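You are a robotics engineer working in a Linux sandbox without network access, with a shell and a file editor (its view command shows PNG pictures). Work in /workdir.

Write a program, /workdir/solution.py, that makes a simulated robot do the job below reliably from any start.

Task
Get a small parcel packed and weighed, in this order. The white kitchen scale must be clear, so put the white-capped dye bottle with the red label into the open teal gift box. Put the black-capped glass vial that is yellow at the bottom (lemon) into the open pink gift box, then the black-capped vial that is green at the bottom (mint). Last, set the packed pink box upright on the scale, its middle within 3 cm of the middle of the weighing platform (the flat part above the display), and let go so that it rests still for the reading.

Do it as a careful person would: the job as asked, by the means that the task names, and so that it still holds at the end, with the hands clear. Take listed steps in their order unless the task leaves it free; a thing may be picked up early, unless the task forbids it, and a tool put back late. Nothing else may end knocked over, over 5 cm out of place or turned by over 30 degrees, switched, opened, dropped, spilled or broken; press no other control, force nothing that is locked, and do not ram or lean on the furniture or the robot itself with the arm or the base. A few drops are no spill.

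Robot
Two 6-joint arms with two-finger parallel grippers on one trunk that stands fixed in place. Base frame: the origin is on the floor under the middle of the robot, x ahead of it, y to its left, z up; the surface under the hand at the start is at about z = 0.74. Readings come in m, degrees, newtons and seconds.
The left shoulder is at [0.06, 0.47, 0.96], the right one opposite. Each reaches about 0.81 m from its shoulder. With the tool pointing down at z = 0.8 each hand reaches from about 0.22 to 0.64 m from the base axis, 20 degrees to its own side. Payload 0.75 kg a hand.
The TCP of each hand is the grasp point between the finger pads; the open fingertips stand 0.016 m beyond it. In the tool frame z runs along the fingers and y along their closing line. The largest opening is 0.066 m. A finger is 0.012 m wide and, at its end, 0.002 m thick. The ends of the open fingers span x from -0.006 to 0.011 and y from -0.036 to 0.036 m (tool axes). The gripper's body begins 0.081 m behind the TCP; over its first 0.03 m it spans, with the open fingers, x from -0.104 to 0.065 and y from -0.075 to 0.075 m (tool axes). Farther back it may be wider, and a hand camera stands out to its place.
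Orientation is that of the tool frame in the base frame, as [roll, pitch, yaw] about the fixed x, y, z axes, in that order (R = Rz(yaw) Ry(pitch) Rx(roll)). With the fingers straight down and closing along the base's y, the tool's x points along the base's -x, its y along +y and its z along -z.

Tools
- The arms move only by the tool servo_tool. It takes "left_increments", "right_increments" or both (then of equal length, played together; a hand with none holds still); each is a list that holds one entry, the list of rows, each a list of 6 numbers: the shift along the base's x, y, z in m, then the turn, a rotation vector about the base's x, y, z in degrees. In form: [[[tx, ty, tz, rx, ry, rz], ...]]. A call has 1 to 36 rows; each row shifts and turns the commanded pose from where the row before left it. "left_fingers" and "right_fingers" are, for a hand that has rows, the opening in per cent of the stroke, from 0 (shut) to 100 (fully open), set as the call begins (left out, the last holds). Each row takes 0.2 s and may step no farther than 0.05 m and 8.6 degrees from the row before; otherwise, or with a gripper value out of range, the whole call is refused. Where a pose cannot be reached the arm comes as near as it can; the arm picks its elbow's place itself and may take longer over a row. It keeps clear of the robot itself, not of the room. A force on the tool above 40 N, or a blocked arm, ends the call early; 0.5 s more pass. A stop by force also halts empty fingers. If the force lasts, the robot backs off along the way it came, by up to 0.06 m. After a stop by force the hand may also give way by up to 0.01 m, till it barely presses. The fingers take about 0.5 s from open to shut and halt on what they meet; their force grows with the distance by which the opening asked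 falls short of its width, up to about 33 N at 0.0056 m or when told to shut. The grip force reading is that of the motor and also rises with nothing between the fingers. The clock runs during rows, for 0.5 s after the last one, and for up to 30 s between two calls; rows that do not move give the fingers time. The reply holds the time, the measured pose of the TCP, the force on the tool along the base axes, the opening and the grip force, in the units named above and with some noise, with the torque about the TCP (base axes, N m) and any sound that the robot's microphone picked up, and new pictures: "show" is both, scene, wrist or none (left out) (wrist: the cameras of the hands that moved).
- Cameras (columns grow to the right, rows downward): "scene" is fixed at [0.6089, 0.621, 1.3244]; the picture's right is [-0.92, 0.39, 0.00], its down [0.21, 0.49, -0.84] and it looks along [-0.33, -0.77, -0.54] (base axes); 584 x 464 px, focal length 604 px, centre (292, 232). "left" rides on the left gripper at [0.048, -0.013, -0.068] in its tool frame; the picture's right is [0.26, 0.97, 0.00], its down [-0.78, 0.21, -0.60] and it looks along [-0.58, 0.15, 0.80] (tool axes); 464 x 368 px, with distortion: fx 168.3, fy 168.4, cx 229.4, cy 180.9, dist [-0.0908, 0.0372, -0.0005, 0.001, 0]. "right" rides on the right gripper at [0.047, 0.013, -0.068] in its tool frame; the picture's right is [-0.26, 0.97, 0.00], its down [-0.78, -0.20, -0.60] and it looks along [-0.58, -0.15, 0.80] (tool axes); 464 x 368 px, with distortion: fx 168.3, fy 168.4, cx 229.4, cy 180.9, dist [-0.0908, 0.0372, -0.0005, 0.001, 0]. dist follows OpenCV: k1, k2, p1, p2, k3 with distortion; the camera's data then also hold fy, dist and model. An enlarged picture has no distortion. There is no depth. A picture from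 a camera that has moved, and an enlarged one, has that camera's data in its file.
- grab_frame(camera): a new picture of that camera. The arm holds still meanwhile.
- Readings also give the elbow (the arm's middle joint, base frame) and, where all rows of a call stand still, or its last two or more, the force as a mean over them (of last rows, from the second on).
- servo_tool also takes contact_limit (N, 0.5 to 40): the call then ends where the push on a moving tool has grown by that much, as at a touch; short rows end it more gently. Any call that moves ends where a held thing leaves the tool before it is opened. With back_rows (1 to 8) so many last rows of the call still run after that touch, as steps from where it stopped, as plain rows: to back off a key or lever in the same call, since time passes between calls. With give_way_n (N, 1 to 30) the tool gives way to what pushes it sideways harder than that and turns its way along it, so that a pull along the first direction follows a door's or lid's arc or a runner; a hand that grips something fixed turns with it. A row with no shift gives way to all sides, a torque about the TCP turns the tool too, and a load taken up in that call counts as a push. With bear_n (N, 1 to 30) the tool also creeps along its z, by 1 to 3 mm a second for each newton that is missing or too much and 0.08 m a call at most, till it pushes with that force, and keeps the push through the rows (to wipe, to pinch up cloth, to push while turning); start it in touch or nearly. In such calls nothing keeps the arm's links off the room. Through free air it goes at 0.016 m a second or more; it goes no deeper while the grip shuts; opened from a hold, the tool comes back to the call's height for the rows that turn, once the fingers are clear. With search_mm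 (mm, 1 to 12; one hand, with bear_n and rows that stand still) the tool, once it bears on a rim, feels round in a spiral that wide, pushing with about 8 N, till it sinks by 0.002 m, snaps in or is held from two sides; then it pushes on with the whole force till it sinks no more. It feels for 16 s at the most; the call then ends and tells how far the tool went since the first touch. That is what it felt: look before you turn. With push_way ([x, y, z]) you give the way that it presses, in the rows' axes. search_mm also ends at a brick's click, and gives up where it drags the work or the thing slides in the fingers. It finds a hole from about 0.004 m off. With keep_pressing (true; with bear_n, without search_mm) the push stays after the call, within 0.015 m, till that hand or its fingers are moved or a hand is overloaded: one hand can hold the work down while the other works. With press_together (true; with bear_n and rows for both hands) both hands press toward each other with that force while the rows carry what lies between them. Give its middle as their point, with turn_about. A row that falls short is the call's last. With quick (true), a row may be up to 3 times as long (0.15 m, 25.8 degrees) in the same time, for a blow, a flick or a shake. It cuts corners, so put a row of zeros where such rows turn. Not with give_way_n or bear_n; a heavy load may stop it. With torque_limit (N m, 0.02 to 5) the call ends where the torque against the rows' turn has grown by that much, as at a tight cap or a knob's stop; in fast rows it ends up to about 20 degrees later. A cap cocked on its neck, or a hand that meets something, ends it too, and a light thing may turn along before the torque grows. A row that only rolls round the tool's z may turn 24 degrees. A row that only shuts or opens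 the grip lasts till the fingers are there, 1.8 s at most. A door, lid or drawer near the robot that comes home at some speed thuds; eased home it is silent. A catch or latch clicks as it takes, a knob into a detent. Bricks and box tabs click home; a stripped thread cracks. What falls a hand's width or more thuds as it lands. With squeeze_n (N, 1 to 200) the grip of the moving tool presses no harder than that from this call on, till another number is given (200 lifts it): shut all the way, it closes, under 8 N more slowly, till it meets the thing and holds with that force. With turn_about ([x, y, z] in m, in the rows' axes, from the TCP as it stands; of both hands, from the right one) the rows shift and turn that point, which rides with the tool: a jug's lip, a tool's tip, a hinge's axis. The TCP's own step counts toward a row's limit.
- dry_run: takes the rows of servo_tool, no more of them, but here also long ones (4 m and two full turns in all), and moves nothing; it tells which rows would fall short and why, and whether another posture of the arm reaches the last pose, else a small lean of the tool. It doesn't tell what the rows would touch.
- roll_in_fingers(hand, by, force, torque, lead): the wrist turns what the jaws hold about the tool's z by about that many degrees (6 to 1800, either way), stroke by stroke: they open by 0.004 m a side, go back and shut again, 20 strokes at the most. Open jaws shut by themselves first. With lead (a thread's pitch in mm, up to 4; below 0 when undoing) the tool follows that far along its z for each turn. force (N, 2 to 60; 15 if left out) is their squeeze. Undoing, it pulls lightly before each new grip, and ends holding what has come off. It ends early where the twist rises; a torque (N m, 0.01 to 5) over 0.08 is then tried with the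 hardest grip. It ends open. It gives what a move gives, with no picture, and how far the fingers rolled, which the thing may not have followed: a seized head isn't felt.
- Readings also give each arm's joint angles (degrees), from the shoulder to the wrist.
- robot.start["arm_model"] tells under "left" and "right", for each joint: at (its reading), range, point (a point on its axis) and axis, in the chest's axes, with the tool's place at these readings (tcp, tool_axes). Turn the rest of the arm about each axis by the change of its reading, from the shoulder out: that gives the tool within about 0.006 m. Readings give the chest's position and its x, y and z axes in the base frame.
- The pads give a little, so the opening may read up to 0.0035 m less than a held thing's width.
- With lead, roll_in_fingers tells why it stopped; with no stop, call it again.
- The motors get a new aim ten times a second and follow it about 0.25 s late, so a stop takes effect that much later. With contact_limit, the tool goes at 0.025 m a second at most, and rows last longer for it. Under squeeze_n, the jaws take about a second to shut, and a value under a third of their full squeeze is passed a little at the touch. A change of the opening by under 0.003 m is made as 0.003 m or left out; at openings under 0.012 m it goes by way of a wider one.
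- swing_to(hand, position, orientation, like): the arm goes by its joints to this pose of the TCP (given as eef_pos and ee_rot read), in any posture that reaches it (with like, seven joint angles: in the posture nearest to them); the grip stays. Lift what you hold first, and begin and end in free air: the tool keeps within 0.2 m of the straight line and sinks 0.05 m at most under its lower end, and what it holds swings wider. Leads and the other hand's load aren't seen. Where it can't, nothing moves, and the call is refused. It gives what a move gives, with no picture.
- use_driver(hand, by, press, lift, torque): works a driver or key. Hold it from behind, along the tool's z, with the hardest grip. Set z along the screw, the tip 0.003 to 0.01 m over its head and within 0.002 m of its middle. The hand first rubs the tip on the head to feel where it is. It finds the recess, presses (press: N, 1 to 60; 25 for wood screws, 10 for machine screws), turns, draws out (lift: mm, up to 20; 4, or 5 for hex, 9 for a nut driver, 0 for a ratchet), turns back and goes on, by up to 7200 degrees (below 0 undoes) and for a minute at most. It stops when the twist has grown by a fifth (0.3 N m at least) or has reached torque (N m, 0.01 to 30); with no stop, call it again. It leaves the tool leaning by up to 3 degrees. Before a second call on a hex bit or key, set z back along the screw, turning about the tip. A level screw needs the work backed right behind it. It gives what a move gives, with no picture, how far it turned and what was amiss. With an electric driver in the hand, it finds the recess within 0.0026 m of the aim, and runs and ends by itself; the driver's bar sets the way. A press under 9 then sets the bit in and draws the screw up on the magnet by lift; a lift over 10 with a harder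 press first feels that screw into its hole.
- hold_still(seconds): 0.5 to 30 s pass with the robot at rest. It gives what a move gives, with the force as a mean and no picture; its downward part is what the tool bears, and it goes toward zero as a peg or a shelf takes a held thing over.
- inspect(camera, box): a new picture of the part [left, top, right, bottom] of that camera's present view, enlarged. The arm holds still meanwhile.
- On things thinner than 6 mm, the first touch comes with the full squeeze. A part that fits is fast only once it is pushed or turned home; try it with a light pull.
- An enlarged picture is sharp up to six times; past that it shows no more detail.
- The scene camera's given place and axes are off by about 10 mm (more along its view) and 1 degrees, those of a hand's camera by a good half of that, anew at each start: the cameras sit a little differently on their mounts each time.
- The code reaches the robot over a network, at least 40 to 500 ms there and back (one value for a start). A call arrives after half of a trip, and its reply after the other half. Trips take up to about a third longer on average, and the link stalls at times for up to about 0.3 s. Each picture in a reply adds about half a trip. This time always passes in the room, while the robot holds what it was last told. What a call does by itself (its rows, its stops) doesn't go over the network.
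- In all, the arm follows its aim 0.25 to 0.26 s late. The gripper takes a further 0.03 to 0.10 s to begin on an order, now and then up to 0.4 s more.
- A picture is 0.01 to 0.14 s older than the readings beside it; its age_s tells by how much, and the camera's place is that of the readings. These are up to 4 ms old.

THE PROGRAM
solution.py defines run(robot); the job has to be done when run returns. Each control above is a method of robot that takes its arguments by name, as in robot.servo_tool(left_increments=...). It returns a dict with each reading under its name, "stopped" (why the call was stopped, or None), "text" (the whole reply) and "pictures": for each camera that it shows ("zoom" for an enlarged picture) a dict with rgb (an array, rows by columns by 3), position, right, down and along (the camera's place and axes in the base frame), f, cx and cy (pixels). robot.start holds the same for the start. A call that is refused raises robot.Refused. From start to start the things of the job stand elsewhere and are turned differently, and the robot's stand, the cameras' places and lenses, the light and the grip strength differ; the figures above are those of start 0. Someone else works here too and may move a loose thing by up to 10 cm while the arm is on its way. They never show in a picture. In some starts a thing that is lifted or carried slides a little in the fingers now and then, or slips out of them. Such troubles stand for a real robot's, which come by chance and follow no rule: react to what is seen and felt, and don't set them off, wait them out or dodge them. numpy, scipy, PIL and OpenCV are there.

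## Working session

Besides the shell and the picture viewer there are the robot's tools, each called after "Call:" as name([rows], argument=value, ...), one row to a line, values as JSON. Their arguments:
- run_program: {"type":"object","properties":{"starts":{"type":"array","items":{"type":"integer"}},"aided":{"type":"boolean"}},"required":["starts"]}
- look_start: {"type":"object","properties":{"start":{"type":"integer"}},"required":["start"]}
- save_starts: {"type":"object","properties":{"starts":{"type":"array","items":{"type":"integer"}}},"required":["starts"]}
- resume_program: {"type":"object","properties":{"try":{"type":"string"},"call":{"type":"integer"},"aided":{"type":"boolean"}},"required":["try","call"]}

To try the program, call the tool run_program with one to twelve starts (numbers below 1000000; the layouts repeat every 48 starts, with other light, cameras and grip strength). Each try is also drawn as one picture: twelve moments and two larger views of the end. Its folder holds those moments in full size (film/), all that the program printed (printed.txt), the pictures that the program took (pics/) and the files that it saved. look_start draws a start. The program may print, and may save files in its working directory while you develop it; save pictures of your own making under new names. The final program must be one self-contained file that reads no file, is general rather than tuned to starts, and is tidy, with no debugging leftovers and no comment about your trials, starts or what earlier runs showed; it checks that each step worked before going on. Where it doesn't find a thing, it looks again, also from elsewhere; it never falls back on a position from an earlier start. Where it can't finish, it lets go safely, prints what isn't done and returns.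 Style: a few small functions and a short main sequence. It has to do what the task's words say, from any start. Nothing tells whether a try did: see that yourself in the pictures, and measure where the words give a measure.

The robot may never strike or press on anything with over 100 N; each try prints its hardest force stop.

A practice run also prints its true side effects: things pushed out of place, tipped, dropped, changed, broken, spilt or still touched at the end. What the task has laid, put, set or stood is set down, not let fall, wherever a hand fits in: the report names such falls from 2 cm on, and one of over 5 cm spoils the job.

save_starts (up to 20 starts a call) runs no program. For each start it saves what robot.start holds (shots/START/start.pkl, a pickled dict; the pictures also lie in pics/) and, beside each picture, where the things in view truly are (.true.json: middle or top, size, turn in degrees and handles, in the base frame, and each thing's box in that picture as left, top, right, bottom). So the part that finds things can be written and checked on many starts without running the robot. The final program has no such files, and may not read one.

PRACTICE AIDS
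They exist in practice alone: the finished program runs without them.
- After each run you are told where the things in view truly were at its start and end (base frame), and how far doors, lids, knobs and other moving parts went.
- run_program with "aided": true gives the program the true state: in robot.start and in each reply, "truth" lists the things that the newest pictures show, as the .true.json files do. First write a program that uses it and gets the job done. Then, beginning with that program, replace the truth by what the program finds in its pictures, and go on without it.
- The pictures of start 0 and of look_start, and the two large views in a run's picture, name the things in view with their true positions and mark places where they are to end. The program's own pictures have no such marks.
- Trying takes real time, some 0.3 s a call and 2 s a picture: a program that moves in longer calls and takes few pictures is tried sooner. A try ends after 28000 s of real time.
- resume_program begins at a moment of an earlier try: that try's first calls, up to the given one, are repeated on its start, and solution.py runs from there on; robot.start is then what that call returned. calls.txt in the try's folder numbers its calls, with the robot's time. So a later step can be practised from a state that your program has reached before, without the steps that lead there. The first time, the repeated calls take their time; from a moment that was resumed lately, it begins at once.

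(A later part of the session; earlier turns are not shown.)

```bash
cd /workdir && sed -n 1,420p final.py
```

```text
"""Packs a parcel and sets it on the kitchen scale.

Things are found by fitting their outlines to the edges in a picture. Each of them is then moved in the
same way: plan a grip and a place with room for the hand, close in by eye, carry, set down by touch, check.
"""
from contextlib import suppress
from dataclasses import dataclass
from functools import cache, partial

import cv2
import numpy as np
from scipy.spatial.transform import Rotation

UP = np.array([0.0, 0.0, 1.0])
TABLE = 0.74
WORK_MIDDLE, WORK_HALF = np.array([0.49, 0.0, TABLE]), np.array([0.3, 0.42])
NEARBY = np.array([0.12, 0.12])
STAND_FRONT, STAND_TOP = 0.18, 0.83
TRAVEL_HEIGHT = 0.94
TILTS = range(0, 49, 4)
TRIES = 9

STROKE = 0.066
ARM_LENGTH, HAND_LENGTH = 0.606, 0.2
EASY_STRETCH, FULL_STRETCH = 0.566, 0.58
PAD = np.array([0.003, 0.0, 0.008])
LENS = np.array([0.048, 0.0, -0.068])
# A finger's cross-sections in the tool frame: z, lowest x, highest x, thickness.
FINGER = np.array([[16, -2, 8, 3], [-20, -16, 16, 18], [-32, -21, 18, 21], [-46, -28, 27, 23], [-68, -24, 20, 23]]) / 1000
# Opposite corners of the rail, the top plate, the camera and the housing.
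HAND_BLOCKS = np.array([[[-25, -75, -72], [15, 75, -72]], [[-35, -50, -92], [30, 50, -92]],
                        [[39, -25, -90], [62, 25, -70]], [[-102, -21, -95], [-62, 21, -95]]]) / 1000

PINK, TEAL, PALE, WHITE, DARK, GLASS, UNRED, ANY = range(8)


class Setback(Exception):
    """Something went wrong that a new try may put right."""


class Impasse(Exception):
    """The job can't go on."""


# ---------------------------------------------------------------- geometry

def turn(axis, degrees):
    return Rotation.from_rotvec(np.multiply(axis, degrees), degrees=True).as_matrix()


def twist(start, end):
    """The rotation vector, in degrees, that turns one orientation into another."""
    return Rotation.from_matrix(end @ start.T).as_rotvec(degrees=True)


def length(v):
    return np.linalg.norm(v, axis=-1)


def unit(v):
    return v / (length(v)[..., None] + 1e-12)


def level(v):
    return v * [1.0, 1.0, 0.0]


def bearing(v):
    return np.degrees(np.arctan2(v[..., 1], v[..., 0]))


def ramp(v, zero, one):
    return np.clip((v - zero) / (one - zero), 0, 1)


def grid(low, high, step):
    ticks = [np.linspace(a, b, int(np.ceil(abs(b - a) / step - 1e-6)) + 1) for a, b in zip(low, high)]
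    return np.stack(np.meshgrid(*ticks), -1).reshape(-1, 3)


def ring(radius, height, angles):
    angles = np.asarray(angles, float)
    return np.c_[radius * np.cos(angles), radius * np.sin(angles), np.full(len(angles), height)]


def tool_axes(heading, tilt, bank=0):
    """Fingers down, leaning by tilt toward the heading and by bank to its side."""
    return turn(UP, heading) @ turn([1, 0, 0], bank) @ turn([0, -1, 0], tilt) @ np.diag([-1.0, 1.0, -1.0])


def heading_of(R):
    return bearing(R[:, 1]) - 90


def pinch(value, fine, limit):
    """A cost that starts where a value stops being fine, and is 1 at its limit."""
    return np.maximum((value - fine) / (limit - fine), 0) ** 4


@dataclass
class Pose:
    p: np.ndarray
    R: np.ndarray

    def out(self, points):
        return np.asarray(points) @ self.R.T + self.p

    def into(self, points):
        return (np.asarray(points) - self.p) @ self.R

    def __mul__(self, other):
        return Pose(self.out(other.p), self.R @ other.R)

    def inverse(self):
        return Pose(-self.p @ self.R, self.R.T)

    def shifted(self, by):
        return Pose(self.p + by, self.R)

    def at_height(self, z):
        return self.shifted((z - self.p[2]) * UP)

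    def plumb(self):
        """The same place and heading of a tool, with the fingers straight down."""
        return Pose(self.p, tool_axes(heading_of(self.R), 0))

    def backed_off(self):
        """A pose at travel height from which the hand's camera sees where the fingers will be."""
        return self.shifted(self.R[:, 2] * (TRAVEL_HEIGHT - self.p[2]) / min(self.R[2, 2], -0.8)).at_height(TRAVEL_HEIGHT)


# ---------------------------------------------------------------- pictures

def colour_cast(picture):
    """The tint of a picture's grey surfaces, as a factor for each channel."""
    rgb = cv2.blur(picture["rgb"], (3, 3)).reshape(-1, 3) + 6.0
    tint = rgb / rgb[:, 1:2]
    grey = (length(np.log(tint)) < 0.25) & (rgb[:, 1] > 70) & (rgb.max(1) < 245)
    return np.median(tint[grey], 0) if grey.mean() > 0.02 else np.ones(3)


class View:
    """A picture with its corrected camera, and a map for each kind of surface."""

    def __init__(self, picture, correction, cast):
        self.picture = picture
        self.eye = correction.out(picture["position"])
        self.axes = np.array([picture["right"], picture["down"], picture["along"]]) @ correction.R.T
        self.rgb = (cv2.GaussianBlur(picture["rgb"].astype(np.float32), (0, 0), 0.8) + 6) / cast.astype(np.float32)
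        r, g, b = np.moveaxis(self.rgb, 2, 0)
        warm, blue, light = np.log(r / g), np.log(b / g), np.maximum(r, g)
        pink = ramp(warm, .2, .35) * ramp(warm, 1.2, .9) * ramp(blue + .08 * warm, .06, .14) * ramp(light, 30, 45)
        teal = ramp(warm, -.2, -.45) * ramp(abs(blue), .4, .25)
        grey = ramp(np.hypot(warm, blue), .5, .25)
        self.tone = np.sqrt(self.rgb)
        self.maps = np.stack([pink - teal, teal - pink, grey * ramp(light, 25, 45), grey * ramp(light, 60, 100),
                              -1.5 * np.log(light), -1.5 * np.log(np.maximum(r - .8 * g, 0) + 12), -3 * warm, np.log(g)], -1)
        self.clear = np.zeros(r.shape, np.uint8)
        self.uncover()

    def uncover(self):
        self.clear[2:-2, 2:-2] = 1

    def cover(self, points):
        """Marks what lies behind the hull of these points as hidden."""
        points = points[unit(points - self.eye) @ self.axes[2] > 0.35]
        if len(points) > 2:
            hull = cv2.convexHull(self.project(points).astype(np.int32))
            cv2.fillConvexPoly(self.clear, hull, 0)
            cv2.polylines(self.clear, [hull], True, 0, 5)

    def project(self, points):
        c = self.picture
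        q = (np.asarray(points) - self.eye) @ self.axes.T
        x, y = np.moveaxis(np.clip(q[..., :2] / np.maximum(q[..., 2:], 1e-4), -4, 4), -1, 0)
        if "dist" in c:
            k1, k2, p1, p2, _ = c["dist"]
            rr = x * x + y * y
            k = 1 + rr * (k1 + rr * k2)
            x, y = x * k + 2 * p1 * x * y + p2 * (rr + 2 * x * x), y * k + p1 * (rr + 2 * y * y) + 2 * p2 * x * y
        return np.stack([c["cx"] + c["f"] * x, c["cy"] + c.get("fy", c["f"]) * y], -1) - 0.5

    def pixels_per_metre(self, points):
        return self.picture["f"] / np.maximum((points - self.eye) @ self.axes[2], 0.6 * length(points - self.eye))

    def index(self, uv):
        h, w = self.clear.shape
        return np.clip(uv[..., 1] + .5, 0, h - 1).astype(int), np.clip(uv[..., 0] + .5, 0, w - 1).astype(int)

    def colours(self, points):
        """The colours at those of the points that can be seen, or None if they are too few."""
        at = self.index(self.project(points))
        seen = self.clear[at] > 0
        return self.rgb[at][seen] if seen.mean() > 0.3 else None

    def colour(self, points):
        colours = self.colours(points)
        return None if colours is None else np.median(colours, 0)

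    def across(self, edges, pose):
        """Middles of the projected segments, and unit normals toward the surface that they bound."""
        a, b = self.project(pose.out(edges[:, :3])), self.project(pose.out(edges[:, 3:6]))
        along = unit(b - a)
        return (a + b) / 2, np.stack([along[..., 1], -along[..., 0]], -1)

    def contrast(self, uv, step, kind):
        """How much more a surface shows just inside than just outside, and whether both places can be seen."""
        inner, outer = self.index(uv + step), self.index(uv - step)
        seen = self.clear[inner] & self.clear[outer]
        more = np.clip(self.maps[inner + (kind,)] - self.maps[outer + (kind,)], -1, 1) * seen
        return np.where(kind == ANY, abs(more), more), seen


def path(points, kind):
    """Segments along the points; seen from the camera, the surface `kind` lies on their left."""
    return np.c_[points[:-1], points[1:], np.full(len(points) - 1, kind)]


def line(a, b, kind, n):
    return path(np.linspace(a, b, n + 1), kind)


def best_place(view, edges, places, R, margin):
    """The score and the pose of the place at which these edges agree best with the picture."""
    uv, normal = view.across(edges, Pose(places[:, None], R))
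    width = np.maximum(margin * view.pixels_per_metre(Pose(places.mean(0), R).out(edges[:, :3])), 1.5)
    contrast, seen = view.contrast(uv, normal * width[:, None], edges[:, 6].astype(int))
    score = contrast.sum(1) / (0.5 * seen.sum(1) + 0.5 * len(edges))
    return score.max(), Pose(places[score.argmax()], R)


def find_edges(view, edges, pose, reach, width):
    """For each segment: the nearest fitting edge in the picture, its normal, its strength, and whether it's in view."""
    uv, normal = view.across(edges, pose)
    offsets = np.linspace(-1, 1, 2 * int(2 * min(reach.max(), 40)) + 1)
    probe = uv[:, None] + offsets[:, None] * (normal * reach[:, None])[:, None]
    kind = edges[:, 6:].astype(int)
    step = (normal * width[:, None])[:, None]
    fits, seen = view.contrast(probe, step, kind)
    pale_on_pale = (kind == PALE) * view.maps[view.index(probe + step) + (PALE,)]
    fits = np.maximum(fits, seen * np.where(kind == ANY, 1, 0.35 * pale_on_pale))
    inner, outer = (cv2.remap(view.tone, (probe + side * normal[:, None]).astype(np.float32), None, cv2.INTER_LINEAR)
                    for side in (1, -1))
    sharp = length(inner - outer)
    best = np.arange(len(edges)), (sharp * ramp(fits, 0.1, 0.5) * (1 - 0.5 * offsets ** 2)).argmax(1)
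    return probe[best], normal, ramp(sharp[best], 0.25, 0.8) * ramp(fits[best], 0.15, 0.5), seen[:, len(offsets) // 2]


@dataclass
class Fit:
    pose: Pose
    match: float
    seen: float
    spread: np.ndarray
    marks: bool | None = None  # whether the thing's own marks show; None where they are out of sight

    @property
    def worth(self):
        return self.match * np.sqrt(self.seen)


def refine(view, outline, start, slack, reach):
    """Moves a pose till the outline lies on the picture's edges. slack: likely shifts (m) and turns (degrees)."""
    def moved(x):
        return Pose(start.p + x[:3] * slack[:3], turn(x[3:], slack[3:]) @ start.R)

    x = np.zeros(6)
    for stage in range(6):
        edges = outline(moved(x).into(view.eye))
        zoom = np.maximum(view.pixels_per_metre(moved(x).out(edges[:, :3])), view.pixels_per_metre(start.p))
        span = np.geomspace(np.maximum(reach * zoom, 3.0), 2.5, 6)[stage]
        target, normal, strength, seen = find_edges(view, edges, moved(x), span, np.maximum(0.3 * reach * zoom, 2.0))
        for _ in range(3):
            miss, *nudged = (((target - view.across(edges, moved(x + d))[0]) * normal).sum(1)
                             for d in 1e-3 * np.eye(7, 6, -1))
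            slope = (miss - nudged) / 1e-3
            weighted = slope * strength / (1 + (miss / (0.35 * span)) ** 2) ** 2 / (1 + 0.2 * span) ** 2
            doubt = np.linalg.inv(weighted @ slope.T + np.eye(6))
            x = x + doubt @ (weighted @ miss - x)
    match = (strength * seen * ramp(abs(miss) / np.maximum(0.0006 * zoom, 1), 2.0, 1.0)).sum() / max(seen.sum(), 1)
    return Fit(moved(x), match, seen.mean(), np.sqrt(np.diag(doubt)) * slack)


# ---------------------------------------------------------------- things

class Thing:
    """A thing's frame has its origin in the middle of its foot. pose is where it was last seen."""
    margin, slack = 0.008, np.array([0.012, 0.012, 0.006, 1.5, 1.5, 8])
    look_alikes = (0,)

    def __init__(self, name):
        self.name, self.pose, self.contents = name, None, []

    def seen_at(self, pose):
        self.pose = pose

    def middle(self, pose=None):
        return (pose or self.pose).out(self.height / 2 * UP)

    def stance(self, R):
        """The resting pose nearest to an orientation, from the point on the ground under the thing's middle."""
        return Pose(np.zeros(3), turn(UP, bearing(R[:, 0])))

    def searches(self):
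        """Sets of stances in which to look for the thing, each with the margin (m) by which its edges may be off."""
        yield [self.stance(turn(UP, angle)) for angle in range(0, self.symmetry, 10)], self.margin

    def inset(self, points):
        """How far inside the thing's footprint the points lie."""
        beyond = abs(self.pose.into(points)[..., :2]) - self.half
        return -length(np.maximum(beyond, 0)) - np.minimum(beyond.max(-1), 0)

    def aside(self, points):
        return -self.inset(points)

    def distance(self, points, hollow):
        """How far the points are from the thing, below zero within it; or, if it's hollow, from its walls."""
        aside, above = self.aside(points), self.pose.into(points)[..., 2] - self.height
        aside = abs(aside) if hollow else aside
        return np.hypot(np.maximum(aside, 0), np.maximum(above, 0)) + np.minimum(np.maximum(aside, above), 0)

    def grasp(self, point, R):
        """The tool's pose for a grip at a point of the thing, with the fingertips kept off the ground."""
        tool = Pose(self.pose.out(point) - R @ PAD, R)
        spare = tool.out(hand_points(self.opening))[:, 2].min() - self.pose.out(self.surface())[:, 2].min()
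        return tool.shifted(max(0.003 - spare, 0) * UP)


class Scale(Thing):
    """Its x axis points away from the display."""
    half, height = np.array([0.11, 0.085]), 0.018
    pan, button = np.array([0.018, 0.0, 0.018]), np.array([-0.086, -0.055, 0.0])
    symmetry, look_alikes = 180, (0, 180)

    def outline(self, eye):
        (x, y), z, c = self.half, self.height, 0.015
        sides = [([x, c - y], [x, y - c]), ([x - c, y], [c - x, y]), ([-x, y - c], [-x, c - y]), ([c - x, -y], [x - c, -y])]
        facing = np.array([eye[0] - x, eye[1] - y, -eye[0] - x, -eye[1] - y]) > 0
        rim = [line([*a, z - 0.005 * near], [*b, z - 0.005 * near], WHITE, 14) for (a, b), near in zip(sides, facing)]
        button = path(ring(0.009, z, np.linspace(0, 2 * np.pi, 11)) + self.button, DARK)
        display = [line([-0.074, -0.027, z], [-0.074, 0.027, z], DARK, 5), line([-0.097, 0.027, z], [-0.097, -0.027, z], DARK, 5)]
        return np.vstack(rim + display + [button])

    def shows(self, view, pose):
        """Whether the button and the display, as far as they are in sight, are dark on a white top."""
        angles, strip = np.arange(12) * np.pi / 6, grid([0, -0.022, 0], [0.008, 0.022, 0], 0.004)
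        marks = [(ring(0.005, 0, angles) + self.button, ring(0.014, 0, angles) + self.button, 0.75),
                 (strip - [0.087, 0, 0], strip - [0.068, 0, 0], 0.92)]
        verdicts = []
        for mark, beside, darker in marks:
            mark, beside = (view.colour(pose.out(part + self.height * UP)) for part in (mark, beside))
            if mark is not None and beside is not None:
                verdicts.append(mark[0] < darker * beside[0] and beside[0] < 1.5 * beside[1])
        return all(verdicts) if verdicts else None

    def spots(self):
        return self.pose.out([self.pan]), 0.0

    def bears(self, box):
        """Whether the box stands upright on the middle of the platform."""
        return length(level(box.pose.p - self.pose.out(self.pan))) < 0.018 and box.pose.R[2, 2] > 0.99


class Box(Thing):
    half, height, floor = np.array([0.0655, 0.0655]), 0.097, 0.004
    corners = half[0] * np.array([[1, -1, 0], [1, 1, 0], [-1, 1, 0], [-1, -1, 0]])
    walls = list(zip(corners, np.roll(corners, -1, 0)))
    symmetry = 90
    width, opening = 0.002, 0.034
    pace, droop = 0.007, 0.012

    def __init__(self, name, colour):
        super().__init__(name)
        self.colour = colour

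    def seen_at(self, pose):
        """Takes the box to have turned as little as its looks allow, and its contents to have gone along."""
        if self.pose:
            quarters = round(bearing(self.pose.R.T @ pose.R[:, 0]) / 90)
            pose = Pose(pose.p, pose.R @ turn(UP, -90 * quarters))
        for thing in self.contents:
            thing.pose = pose * self.pose.inverse() * thing.pose
        self.pose = pose

    def outline(self, eye):
        facing = np.array([eye[0], eye[1], -eye[0], -eye[1]]) > self.half[0] + 0.06 * (eye[2] - self.height)
        top, parts = self.height * UP, []
        for i, (a, b) in enumerate(self.walls):
            parts.append(line(a + top, b + top, PALE, 14))
            if facing[i]:
                parts += [line(b + top, a + top, self.colour, 6), line(a, b, self.colour, 6)]
                if not facing[i - 1]:
                    parts.append(line(a + top, a, self.colour, 6))
                if not facing[(i + 1) % 4]:
                    parts.append(line(b, b + top, self.colour, 6))
        return np.vstack(parts)

    def shows(self, view, pose):
        """Whether the outer walls have the box's colour."""
        eye = pose.into(view.eye)
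        points = [a + (b - a) * along + height * UP for a, b in self.walls if unit(eye - a) @ unit(a + b) > 0.12
                  for along in (0.12, 0.22, 0.32, 0.68, 0.78, 0.88) for height in (0.025, 0.05, 0.075)]
        at = view.index(view.project(pose.out(np.reshape(points, (-1, 3)))))
        if view.clear[at].sum() > 7:
            return bool(np.average(view.maps[at + (self.colour,)] > 0.3, weights=view.clear[at]) > 0.4)

    def surface(self):
        return np.vstack([np.linspace(a, b, 10) + z * UP for a, b in self.walls for z in (0, self.height)])

    def screens(self, eye, point):
        """The walls whose planes lie between the eye and a point."""
        eye, point = self.pose.into([eye, point])
        return [self.pose.out(grid(a, b + self.height * UP, 0.015)) for a, b in self.walls
                if ((eye - a) @ (a + b)) * ((point - a) @ (a + b)) < 0]

    def grips(self):
        """Sets of like grips, each as a point in the thing's frame, the tool's orientation and a cost."""
        for a, b in self.walls:
            point, along = (a + b) / 2 + (self.height - 0.013) * UP, bearing(self.pose.R @ (b - a))
            yield from ([(point, tool_axes(along + back, tilt), 0)] for back in (0, 180) for tilt in TILTS)
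```

```bash
cd /workdir && sed -n 420,800p final.py
```

```text
            yield from ([(point, tool_axes(along + back, tilt), 0)] for back in (0, 180) for tilt in TILTS)

    def spots(self):
        """Places on the floor, and a cost that keeps them a little off the middle, so that a second thing has room."""
        spots = grid([-0.032, -0.032, self.floor], [0.032, 0.032, self.floor], 0.008)
        return self.pose.out(spots), 0.1 * ((length(level(spots)) - 0.02) / 0.02) ** 2

    def bears(self, thing):
        return self.inset(thing.middle()) > 0.004


def lying(R):
    return R[2, 2] < 0.8


class Flask(Thing):
    """A thing that is round about its z axis; it stands, or lies on its side.

    sides: radius, lower and upper height, surface and number of segments of each straight part of the outline.
    arcs: radius, height, surface, on which side that lies (1: above), whether the thing ends there, and segments.
    """
    margin, slack = 0.002, np.array([0.008, 0.008, 0.004, 1.5, 1.5, 8])
    pace, droop = 0.02, 0.0

    def stance(self, R):
        if not lying(R):
            return Pose(np.zeros(3), np.eye(3))
        R = turn(UP, bearing(R[:, 2])) @ turn([0, 1, 0], 90)
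        return Pose(self.radius * UP - self.height / 2 * R[:, 2], R)

    def searches(self):
        yield [self.stance(np.eye(3))], self.margin
        yield [self.stance(turn(UP, angle) @ turn([0, 1, 0], 90)) for angle in range(0, 360, 15)], 1.6 * self.margin

    def outline(self, eye):
        toward, away = np.arctan2(eye[1], eye[0]), length(level(eye))
        parts = []
        for r, low, high, kind, n in self.sides:
            if away > 1.5 * r:
                a, b = ring(r, 0, toward + np.arccos(r / away) * np.array([1, -1]))
                parts += [line(a + low * UP, a + high * UP, kind, n), line(b + high * UP, b + low * UP, kind, n)]
        for r, h, kind, way, at_end, n in self.arcs:
            if at_end and (eye[2] - h) * way < 0:
                parts.append(path(ring(r, h, toward + np.pi + np.linspace(-1.5, 1.5, n + 3) * -way), kind))
            else:
                parts.append(path(ring(r, h, toward + np.linspace(-1.2, 1.2, n + 1) * way), kind))
        return np.vstack(parts)

    def aside(self, points):
        q = self.pose.into(points)
        return np.maximum(length(level(q)) - self.radius, -q[..., 2])

    def surface(self):
        return np.vstack([ring(self.radius, z, np.arange(12) * np.pi / 6) for z in np.linspace(0, self.height, 4)])

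    def band(self, view, pose, radius, low, high):
        """Points on the side that faces the camera, between two heights."""
        angles = np.radians(bearing(pose.into(view.eye)) + np.linspace(-55, 55, 11))
        return pose.out(np.vstack([ring(radius, z, angles) for z in np.linspace(low, high, 8)]))

    def grips(self):
        """By the cap if it stands, else across the body."""
        if lying(self.pose.R):
            point, along = 0.42 * self.height * UP, bearing(self.pose.R[:, 2])
            yield from ([(point, tool_axes(along + back + skew, tilt, bank), pinch(abs(skew), 0, 40) + pinch(abs(bank), 0, 22))
                         for skew in range(-30, 31, 10) for bank in range(-18, 19, 6)] for back in (0, 180) for tilt in range(-24, 41, 8))
        else:
            yield from ([(self.grip_height * UP, tool_axes(heading, tilt), 0) for heading in range(0, 360, 12)] for tilt in TILTS)


class Vial(Flask):
    radius, height, grip_height = 0.0105, 0.059, 0.0515
    width, opening = 0.018, 0.044
    sides = [(.0105, .002, .038, ANY, 7), (.009, .047, .058, GLASS, 5)]
    arcs = [(.0105, .001, ANY, 1, True, 6), (.009, .0465, DARK, 1, False, 10), (.0088, .059, GLASS, -1, True, 10)]

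    def __init__(self, name, yellow):
        super().__init__(name)
        self.yellow = yellow

    def shows(self, view, pose):
        """Whether the cap is darker than the shoulder, which doesn't show from straight above."""
        shoulder, cap = (view.colour(self.band(view, pose, *band)) for band in ((.0105, .027, .034), (.009, .049, .056)))
        if shoulder is not None and cap is not None and unit(pose.into(view.eye))[2] < 0.96:
            return bool(cap[1] < 0.8 * shoulder[1])

    def labelled(self, view, pose):
        """Whether the yellowest part of the label is as yellow as this vial's."""
        label = view.colours(self.band(view, pose, .0105, .003, .022))
        if label is not None:
            return bool(np.percentile(label[:, 2] / label[:, 1], 10) < 0.5) == self.yellow


class Bottle(Flask):
    radius, height, grip_height = 0.0155, 0.0775, 0.067
    width, opening = 0.023, 0.052
    sides = [(.0156, .008, .04, ANY, 4), (.014, .044, .049, DARK, 3), (.0115, .06, .076, ANY, 3)]
    arcs = [(.0157, .0132, UNRED, 1, False, 6), (.0143, .042, DARK, 1, False, 12),
            (.0115, .058, DARK, -1, False, 12), (.0112, .0775, ANY, -1, True, 6)]

    def shows(self, view, pose):
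        """Whether a white cap sits on a dark shoulder."""
        shoulder, cap = (view.colour(self.band(view, pose, *band)) for band in ((.014, .0445, .047), (.0115, .061, .072)))
        if shoulder is not None and cap is not None:
            return bool(cap[1] > 1.4 * shoulder[1] and cap[0] < 1.5 * cap[1])

    def labelled(self, view, pose):
        """Whether the label's stripe is redder than the cap."""
        stripe, cap = (view.colour(self.band(view, pose, *band)) for band in ((.0157, .009, .012), (.0115, .061, .072)))
        if stripe is not None:
            return bool(stripe[0] / stripe[2] > cap[0] / cap[2])


# ---------------------------------------------------------------- cameras and hands

def finger_sections(gap, side):
    return np.array([[[x, side * (gap / 2 + y), z] for x in (x0, x1) for y in (0, thick)] for z, x0, x1, thick in FINGER])


@cache
def hand_points(gap):
    """Points on those parts of the hand that may come near a thing, in the tool frame."""
    depths = np.arange(-0.068, 0.0161, 0.007)
    x0, x1, thick = (np.interp(depths, FINGER[::-1, 0], FINGER[::-1, i]) for i in (1, 2, 3))
    fingers = [grid([a, side * gap / 2, z], [b, side * (gap / 2 + t), z], 0.014)
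               for z, a, b, t in zip(depths, x0, x1, thick) for side in (1, -1)]
    return np.vstack(fingers + [grid(low, high, 0.011) for low, high in HAND_BLOCKS])


class Camera:
    def __init__(self, robot, name):
        self.robot, self.name = robot, name
        self.offset = np.zeros(3)
        self.cast = colour_cast(robot.start["pictures"][name])
        self.doubt = 2.5

    def view_of(self, picture):
        return View(picture, self.correction(), self.cast)

    def view(self):
        return self.view_of(self.robot.grab_frame(camera=self.name)["pictures"][self.name])

    def close_up(self, view, point):
        """An enlarged picture of what the view shows round a point."""
        size = np.array(view.clear.shape[::-1])
        part = size * np.clip(0.14 * view.pixels_per_metre(point) / size[1], 0.17, 0.5)
        corner = np.clip(view.project(point) - part / 2, 0, size - part)
        box = [int(v) for v in (*corner, *(corner + part))]
        return self.view_of(self.robot.inspect(camera=self.name, box=box)["pictures"]["zoom"])


class SceneCamera(Camera):
    def __init__(self, robot, hands):
        super().__init__(robot, "scene")
        self.hands = hands

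    def correction(self):
        return Pose(self.offset, np.eye(3))

    def screens(self):
        return [part for hand in self.hands for part in hand.screens() + hand.arm()]


class Hand(Camera):
    """An arm with its gripper and its camera. load is what it holds, hold that thing's pose in the tool frame."""

    def __init__(self, robot, name, side):
        super().__init__(robot, name)
        self.reading = robot.start
        self.shoulder = np.array([0.06, 0.47 * side, 0.96])
        self.rest = Pose(np.array([0.2, 0.4 * side, 1.0]), tool_axes(0, 0))
        self.lookouts = [Pose(np.array([x, y * side, z]), tool_axes(-heading * side, tilt)) for x, y, z, heading, tilt in
                         ((0.33, 0.16, 0.98, 30, 12), (0.22, 0.2, 0.98, 10, 0), (0.28, 0.06, 0.98, 60, 15), (0.48, 0.24, 0.98, 70, 15))]
        self.lean, self.rise = np.zeros(3), 0.0
        self.load = self.hold = self.taken_at = None
        self.measure_mount()

    def read_pose(self):
        R = Rotation.from_euler("xyz", self.reading[self.name + "_ee_rot"], degrees=True).as_matrix()
        return Pose(np.array(self.reading[self.name + "_eef_pos"]), R)

    def gap(self):
        return self.reading[self.name + "_finger_gap"]

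    def support(self):
        return self.reading[self.name + "_ft_force"][2]

    def pose(self):
        """The read pose, corrected by the lean and the rise that the arm shows in its own plane."""
        read = self.read_pose()
        lean = turn(UP, bearing(read.p - self.shoulder)) @ self.lean
        return Pose(read.p + self.rise * UP, turn(lean, 1) @ read.R)

    def correction(self):
        return self.pose() * Pose(self.offset, np.eye(3)) * self.read_pose().inverse()

    def screens(self):
        """Sets of points whose hulls hold the fingers and a flask between them."""
        tool = self.pose()
        sections = [finger_sections(self.gap(), side) for side in (1, -1)]
        parts = [tool.out(np.linspace(a, b, 4).reshape(-1, 3)) for s in sections for a, b in zip(s, s[1:])]
        if isinstance(self.load, Flask):
            parts.append(self.load.pose.out(self.load.surface() * [1.2, 1.2, 1]))
        return parts

    def arm(self):
        """Sets of points whose hulls hold the rest of the hand and the arm."""
        tool, cube = self.pose(), grid([-0.03] * 3, [0.03] * 3, 0.06)
        joints = [tool.out(-0.1 * UP), tool.out(-HAND_LENGTH * UP), self.reading[self.name + "_elbow"], self.shoulder]
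        blocks = np.vstack([grid(low, high - 0.02 * UP, 0.2) for low, high in HAND_BLOCKS])
        return [tool.out(blocks)] + [np.vstack([a + cube, b + cube]) for a, b in zip(joints, joints[1:])]

    def measure_mount(self):
        """Finds where the camera sits on the hand from how the open fingers show in its picture."""
        view, tool = self.view_of(self.reading["pictures"][self.name]), self.pose()
        corners = np.array([[15.6, 17.6, -20], [8, 3, 16], [8, 0, 16], [-1.3, 0, 16], [-17.8, 4.4, -30]]) / 1000 + [0, STROKE / 2, 0]
        pairs, mirror = ((0, 1, 16), (2, 3, 6), (3, 4, 16)), [1, -1, 1]
        edges = np.vstack([line(corners[a], corners[b], DARK, n) for a, b, n in pairs]
                          + [line(corners[b] * mirror, corners[a] * mirror, DARK, n) for a, b, n in pairs])
        _, rough = best_place(view, edges, tool.out(grid([-0.015] * 3, [0.015] * 3, 0.0015)), tool.R, 0.001)
        fit = refine(view, lambda eye: edges, rough, np.array([.003, .003, .003, .3, .3, .3]), 0.002)
        self.offset = -tool.into(fit.pose.p) if fit.match > 0.5 else np.zeros(3)

    def measure_lean(self, fits):
        """Finds the arm's lean and rise from things that stand upright on the table."""
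        tool, rows, misses = self.pose(), [], []
        for fit in fits:
            (x, y, _), axis = fit.pose.p - tool.p, fit.pose.R[:, 2]
            doubt = np.hypot([*np.radians(fit.spread[3:5]), fit.spread[2]], [0.01, 0.01, 0.002])
            rows.append(np.array([[1, 0, 0], [0, 1, 0], [y, -x, 1]]) / doubt[:, None])
            misses.append(np.array([axis[1], -axis[0], TABLE - fit.pose.p[2]]) / doubt)
        about_x, about_y, rise = np.linalg.lstsq(np.vstack(rows), np.hstack(misses), rcond=None)[0]
        self.lean = self.lean + np.degrees([about_x, about_y, 0]) @ turn(UP, bearing(tool.p - self.shoulder))
        self.rise += rise
        self.doubt = 1

    def range_to(self, thing):
        return length(level(thing.pose.p - self.pose().p))

    def lookouts_over(self, point):
        """Poses from which the camera looks down on a point from its left and from its right."""
        way = level(point - self.shoulder)
        place = level(self.shoulder) + unit(way) * min(length(way), 0.62) + 0.8 * UP
        return [Pose(place, tool_axes(bearing(way) + swing, 14)).backed_off() for swing in (-50, 50)]

    def posture(self, p, R):
        """How far the arm is stretched (m), its wrist bent and its hand turned out of the arm's plane (degrees)."""
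        wrist = p - HAND_LENGTH * R[:, 2] - self.shoulder
        stretch = length(wrist)
        pitch = np.arcsin(wrist[..., 2] / stretch) - np.arccos(np.minimum(stretch / ARM_LENGTH, 1))
        bend = np.degrees(np.arcsin(np.sin(pitch) * (unit(level(wrist)) @ R[:, 2]) - np.cos(pitch) * R[2, 2]))
        return stretch, bend, abs((heading_of(R) - bearing(wrist) + 180) % 360 - 180)

    def within_reach(self, goal):
        """The goal, leaned outward as far as the arm needs to get there."""
        hinge = unit(np.cross(goal.p - self.shoulder, UP))
        limit = np.interp(goal.p[2], [0.86, 0.9], [FULL_STRETCH, EASY_STRETCH])
        leaned = [turn(hinge, lean) @ goal.R for lean in range(45)]
        return Pose(goal.p, next((R for R in leaned if self.posture(goal.p, R)[0] < limit), leaned[-1]))

    def step(self, shift=np.zeros(3), rotation=np.zeros(3), gap=None):
        """One move that eases in and out, at a pace that suits the load."""
        rows = np.ceil(max(length(shift), length(rotation) / 170) / (self.load.pace if self.load else 0.03))
        time = np.linspace(0, 1, int(np.clip(rows, 1, 36)) + 1)
        shares = np.diff(3 * time ** 2 - 2 * time ** 3)
        orders = {self.name + "_increments": [np.outer(shares, np.r_[shift, rotation]).tolist()]}
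        if gap is not None:
            orders[self.name + "_fingers"] = 100 * gap / STROKE
        self.reading = self.robot.servo_tool(**orders)
        if self.load:
            self.load.pose = self.pose() * self.hold
            if not self.holds(self.load):
                lost, self.load = self.load, None
                raise Setback(f"the {lost.name} has slipped out")
        if self.reading["stopped"]:
            raise Setback(f"the {self.name} hand was stopped: {self.reading['stopped']}")

    def go(self, goal, near):
        """Moves to a pose in free air, making up for the arm's lag."""
        goal = self.within_reach(goal)
        for _ in range(6):
            now = self.pose()
            shift, rotation = goal.p - now.p, twist(now.R, goal.R)
            if length(level(shift)) < near and -0.025 < shift[2] < 0.012 and length(rotation) < 4:
                return
            self.step(shift, rotation)
        if length(goal.p - self.pose().p) > near + 0.02:
            raise Setback(f"the {self.name} hand doesn't get to its place")

    def sink(self, goal, near):
        """Moves down to a pose. It never goes back up, which would turn the friction in the joints round."""
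        goal = self.within_reach(goal)
        for _ in range(7):
            now = self.pose()
            shift, rotation = goal.p - now.p, twist(now.R, goal.R)
            if length(level(shift)) < near and shift[2] > -near and length(rotation) < 3:
                return
            shift[2] = min(shift[2] + (0.002 if shift[2] < -0.012 else 0), 0)
            self.step(shift, rotation)
            if self.support() > 16:
                raise Setback(f"something is in the way of the {self.name} hand")

    def lift(self, height):
        """Moves straight up till the hand is at least that high."""
        goal = self.within_reach(self.pose().at_height(height + 0.008))
        for slack in (0.02, 0.004, 0.004, 0.004, 0.004):
            now = self.pose()
            if now.p[2] > height - 0.013:
                return
            self.step(((goal.p - now.p)[2] + slack) * UP, twist(now.R, goal.R))

    def travel(self, goal, height=TRAVEL_HEIGHT, near=0.015):
        """Goes up to that height and over to a pose; a wide turn goes by way of the wrist's middle position."""
        self.lift(height)
        now = self.pose()
        if length(twist(now.R, goal.R)) > 100:
            middle = (now.p + goal.p) / 2
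            self.go(Pose(middle, turn(UP, bearing(middle - self.shoulder) - heading_of(now.R)) @ now.R), 0.03)
        self.go(goal, near)

    def holds(self, thing):
        return max(thing.width - 0.006, 0.0007) < self.gap() < thing.width + 0.012

    def grip(self, thing, point):
        """Shuts the fingers, which bring the thing's point and its axis into the plane between them."""
        self.step(gap=0)
        if not self.holds(thing):
            self.step(gap=thing.opening)
            raise Setback(f"the grip missed the {thing.name}")
        self.taken_at = self.pose()
        seen = self.taken_at.inverse() * thing.pose
        R = Rotation.align_vectors(seen.R[:, 2] * [1, 0, 1], seen.R[:, 2])[0].as_matrix() @ seen.R
        self.load, self.hold = thing, Pose(seen.out(point) * [1, 0, 1] - R @ point, R)

    def touch_down(self, goal):
        """Lowers the load in short steps till something bears it; higher than expected, that takes more proof."""
        self.sink(goal.shifted((0.013 + self.load.droop) * UP), 0.005)
        stalls = 0
        for _ in range(20):
            before = self.pose().p[2]
            self.step(-0.003 * UP)
            stalls = stalls + 1 if before - self.pose().p[2] < 0.001 else 0
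            if stalls >= (1 if before < goal.p[2] + 0.003 else 2 if self.support() > 12 else 4):
                return
        raise Setback(f"nothing bears the {self.load.name}")

    def release(self):
        self.load = None
        self.step(gap=min(self.gap() + 0.018, STROKE))

    def withdraw(self):
        """Puts back what the hand still holds, and rises."""
        if self.load:
            self.travel(self.taken_at.at_height(TRAVEL_HEIGHT), near=0.008)
            self.touch_down(self.taken_at)
            self.release()
        self.lift(TRAVEL_HEIGHT)


# ---------------------------------------------------------------- the work place

class Bench:
    """What is known of the things on the table, and the means to look again."""

    def __init__(self, robot):
        self.hands = [Hand(robot, "left", 1), Hand(robot, "right", -1)]
        self.scene, self.active = SceneCamera(robot, self.hands), self.hands[1]
        self.scale, self.pink, self.teal = Scale("scale"), Box("pink box", PINK), Box("teal box", TEAL)
        self.bottle, self.lemon, self.mint = Bottle("dye bottle"), Vial("lemon vial", True), Vial("mint vial", False)
        self.large, self.small = [self.pink, self.teal, self.scale], [self.bottle, self.lemon, self.mint]
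        self.tried = []

    def others(self, *but):
        return [t for t in self.large + self.small if t.pose and t not in but]

    def ground(self, points, thing):
        """The points, moved up or down onto whatever would bear the thing there."""
        z = np.full(len(points), TABLE)
        if thing is not self.scale and self.scale.pose:
            z[self.scale.inset(points) > 0] = TABLE + self.scale.height
        for box in (self.pink, self.teal):
```

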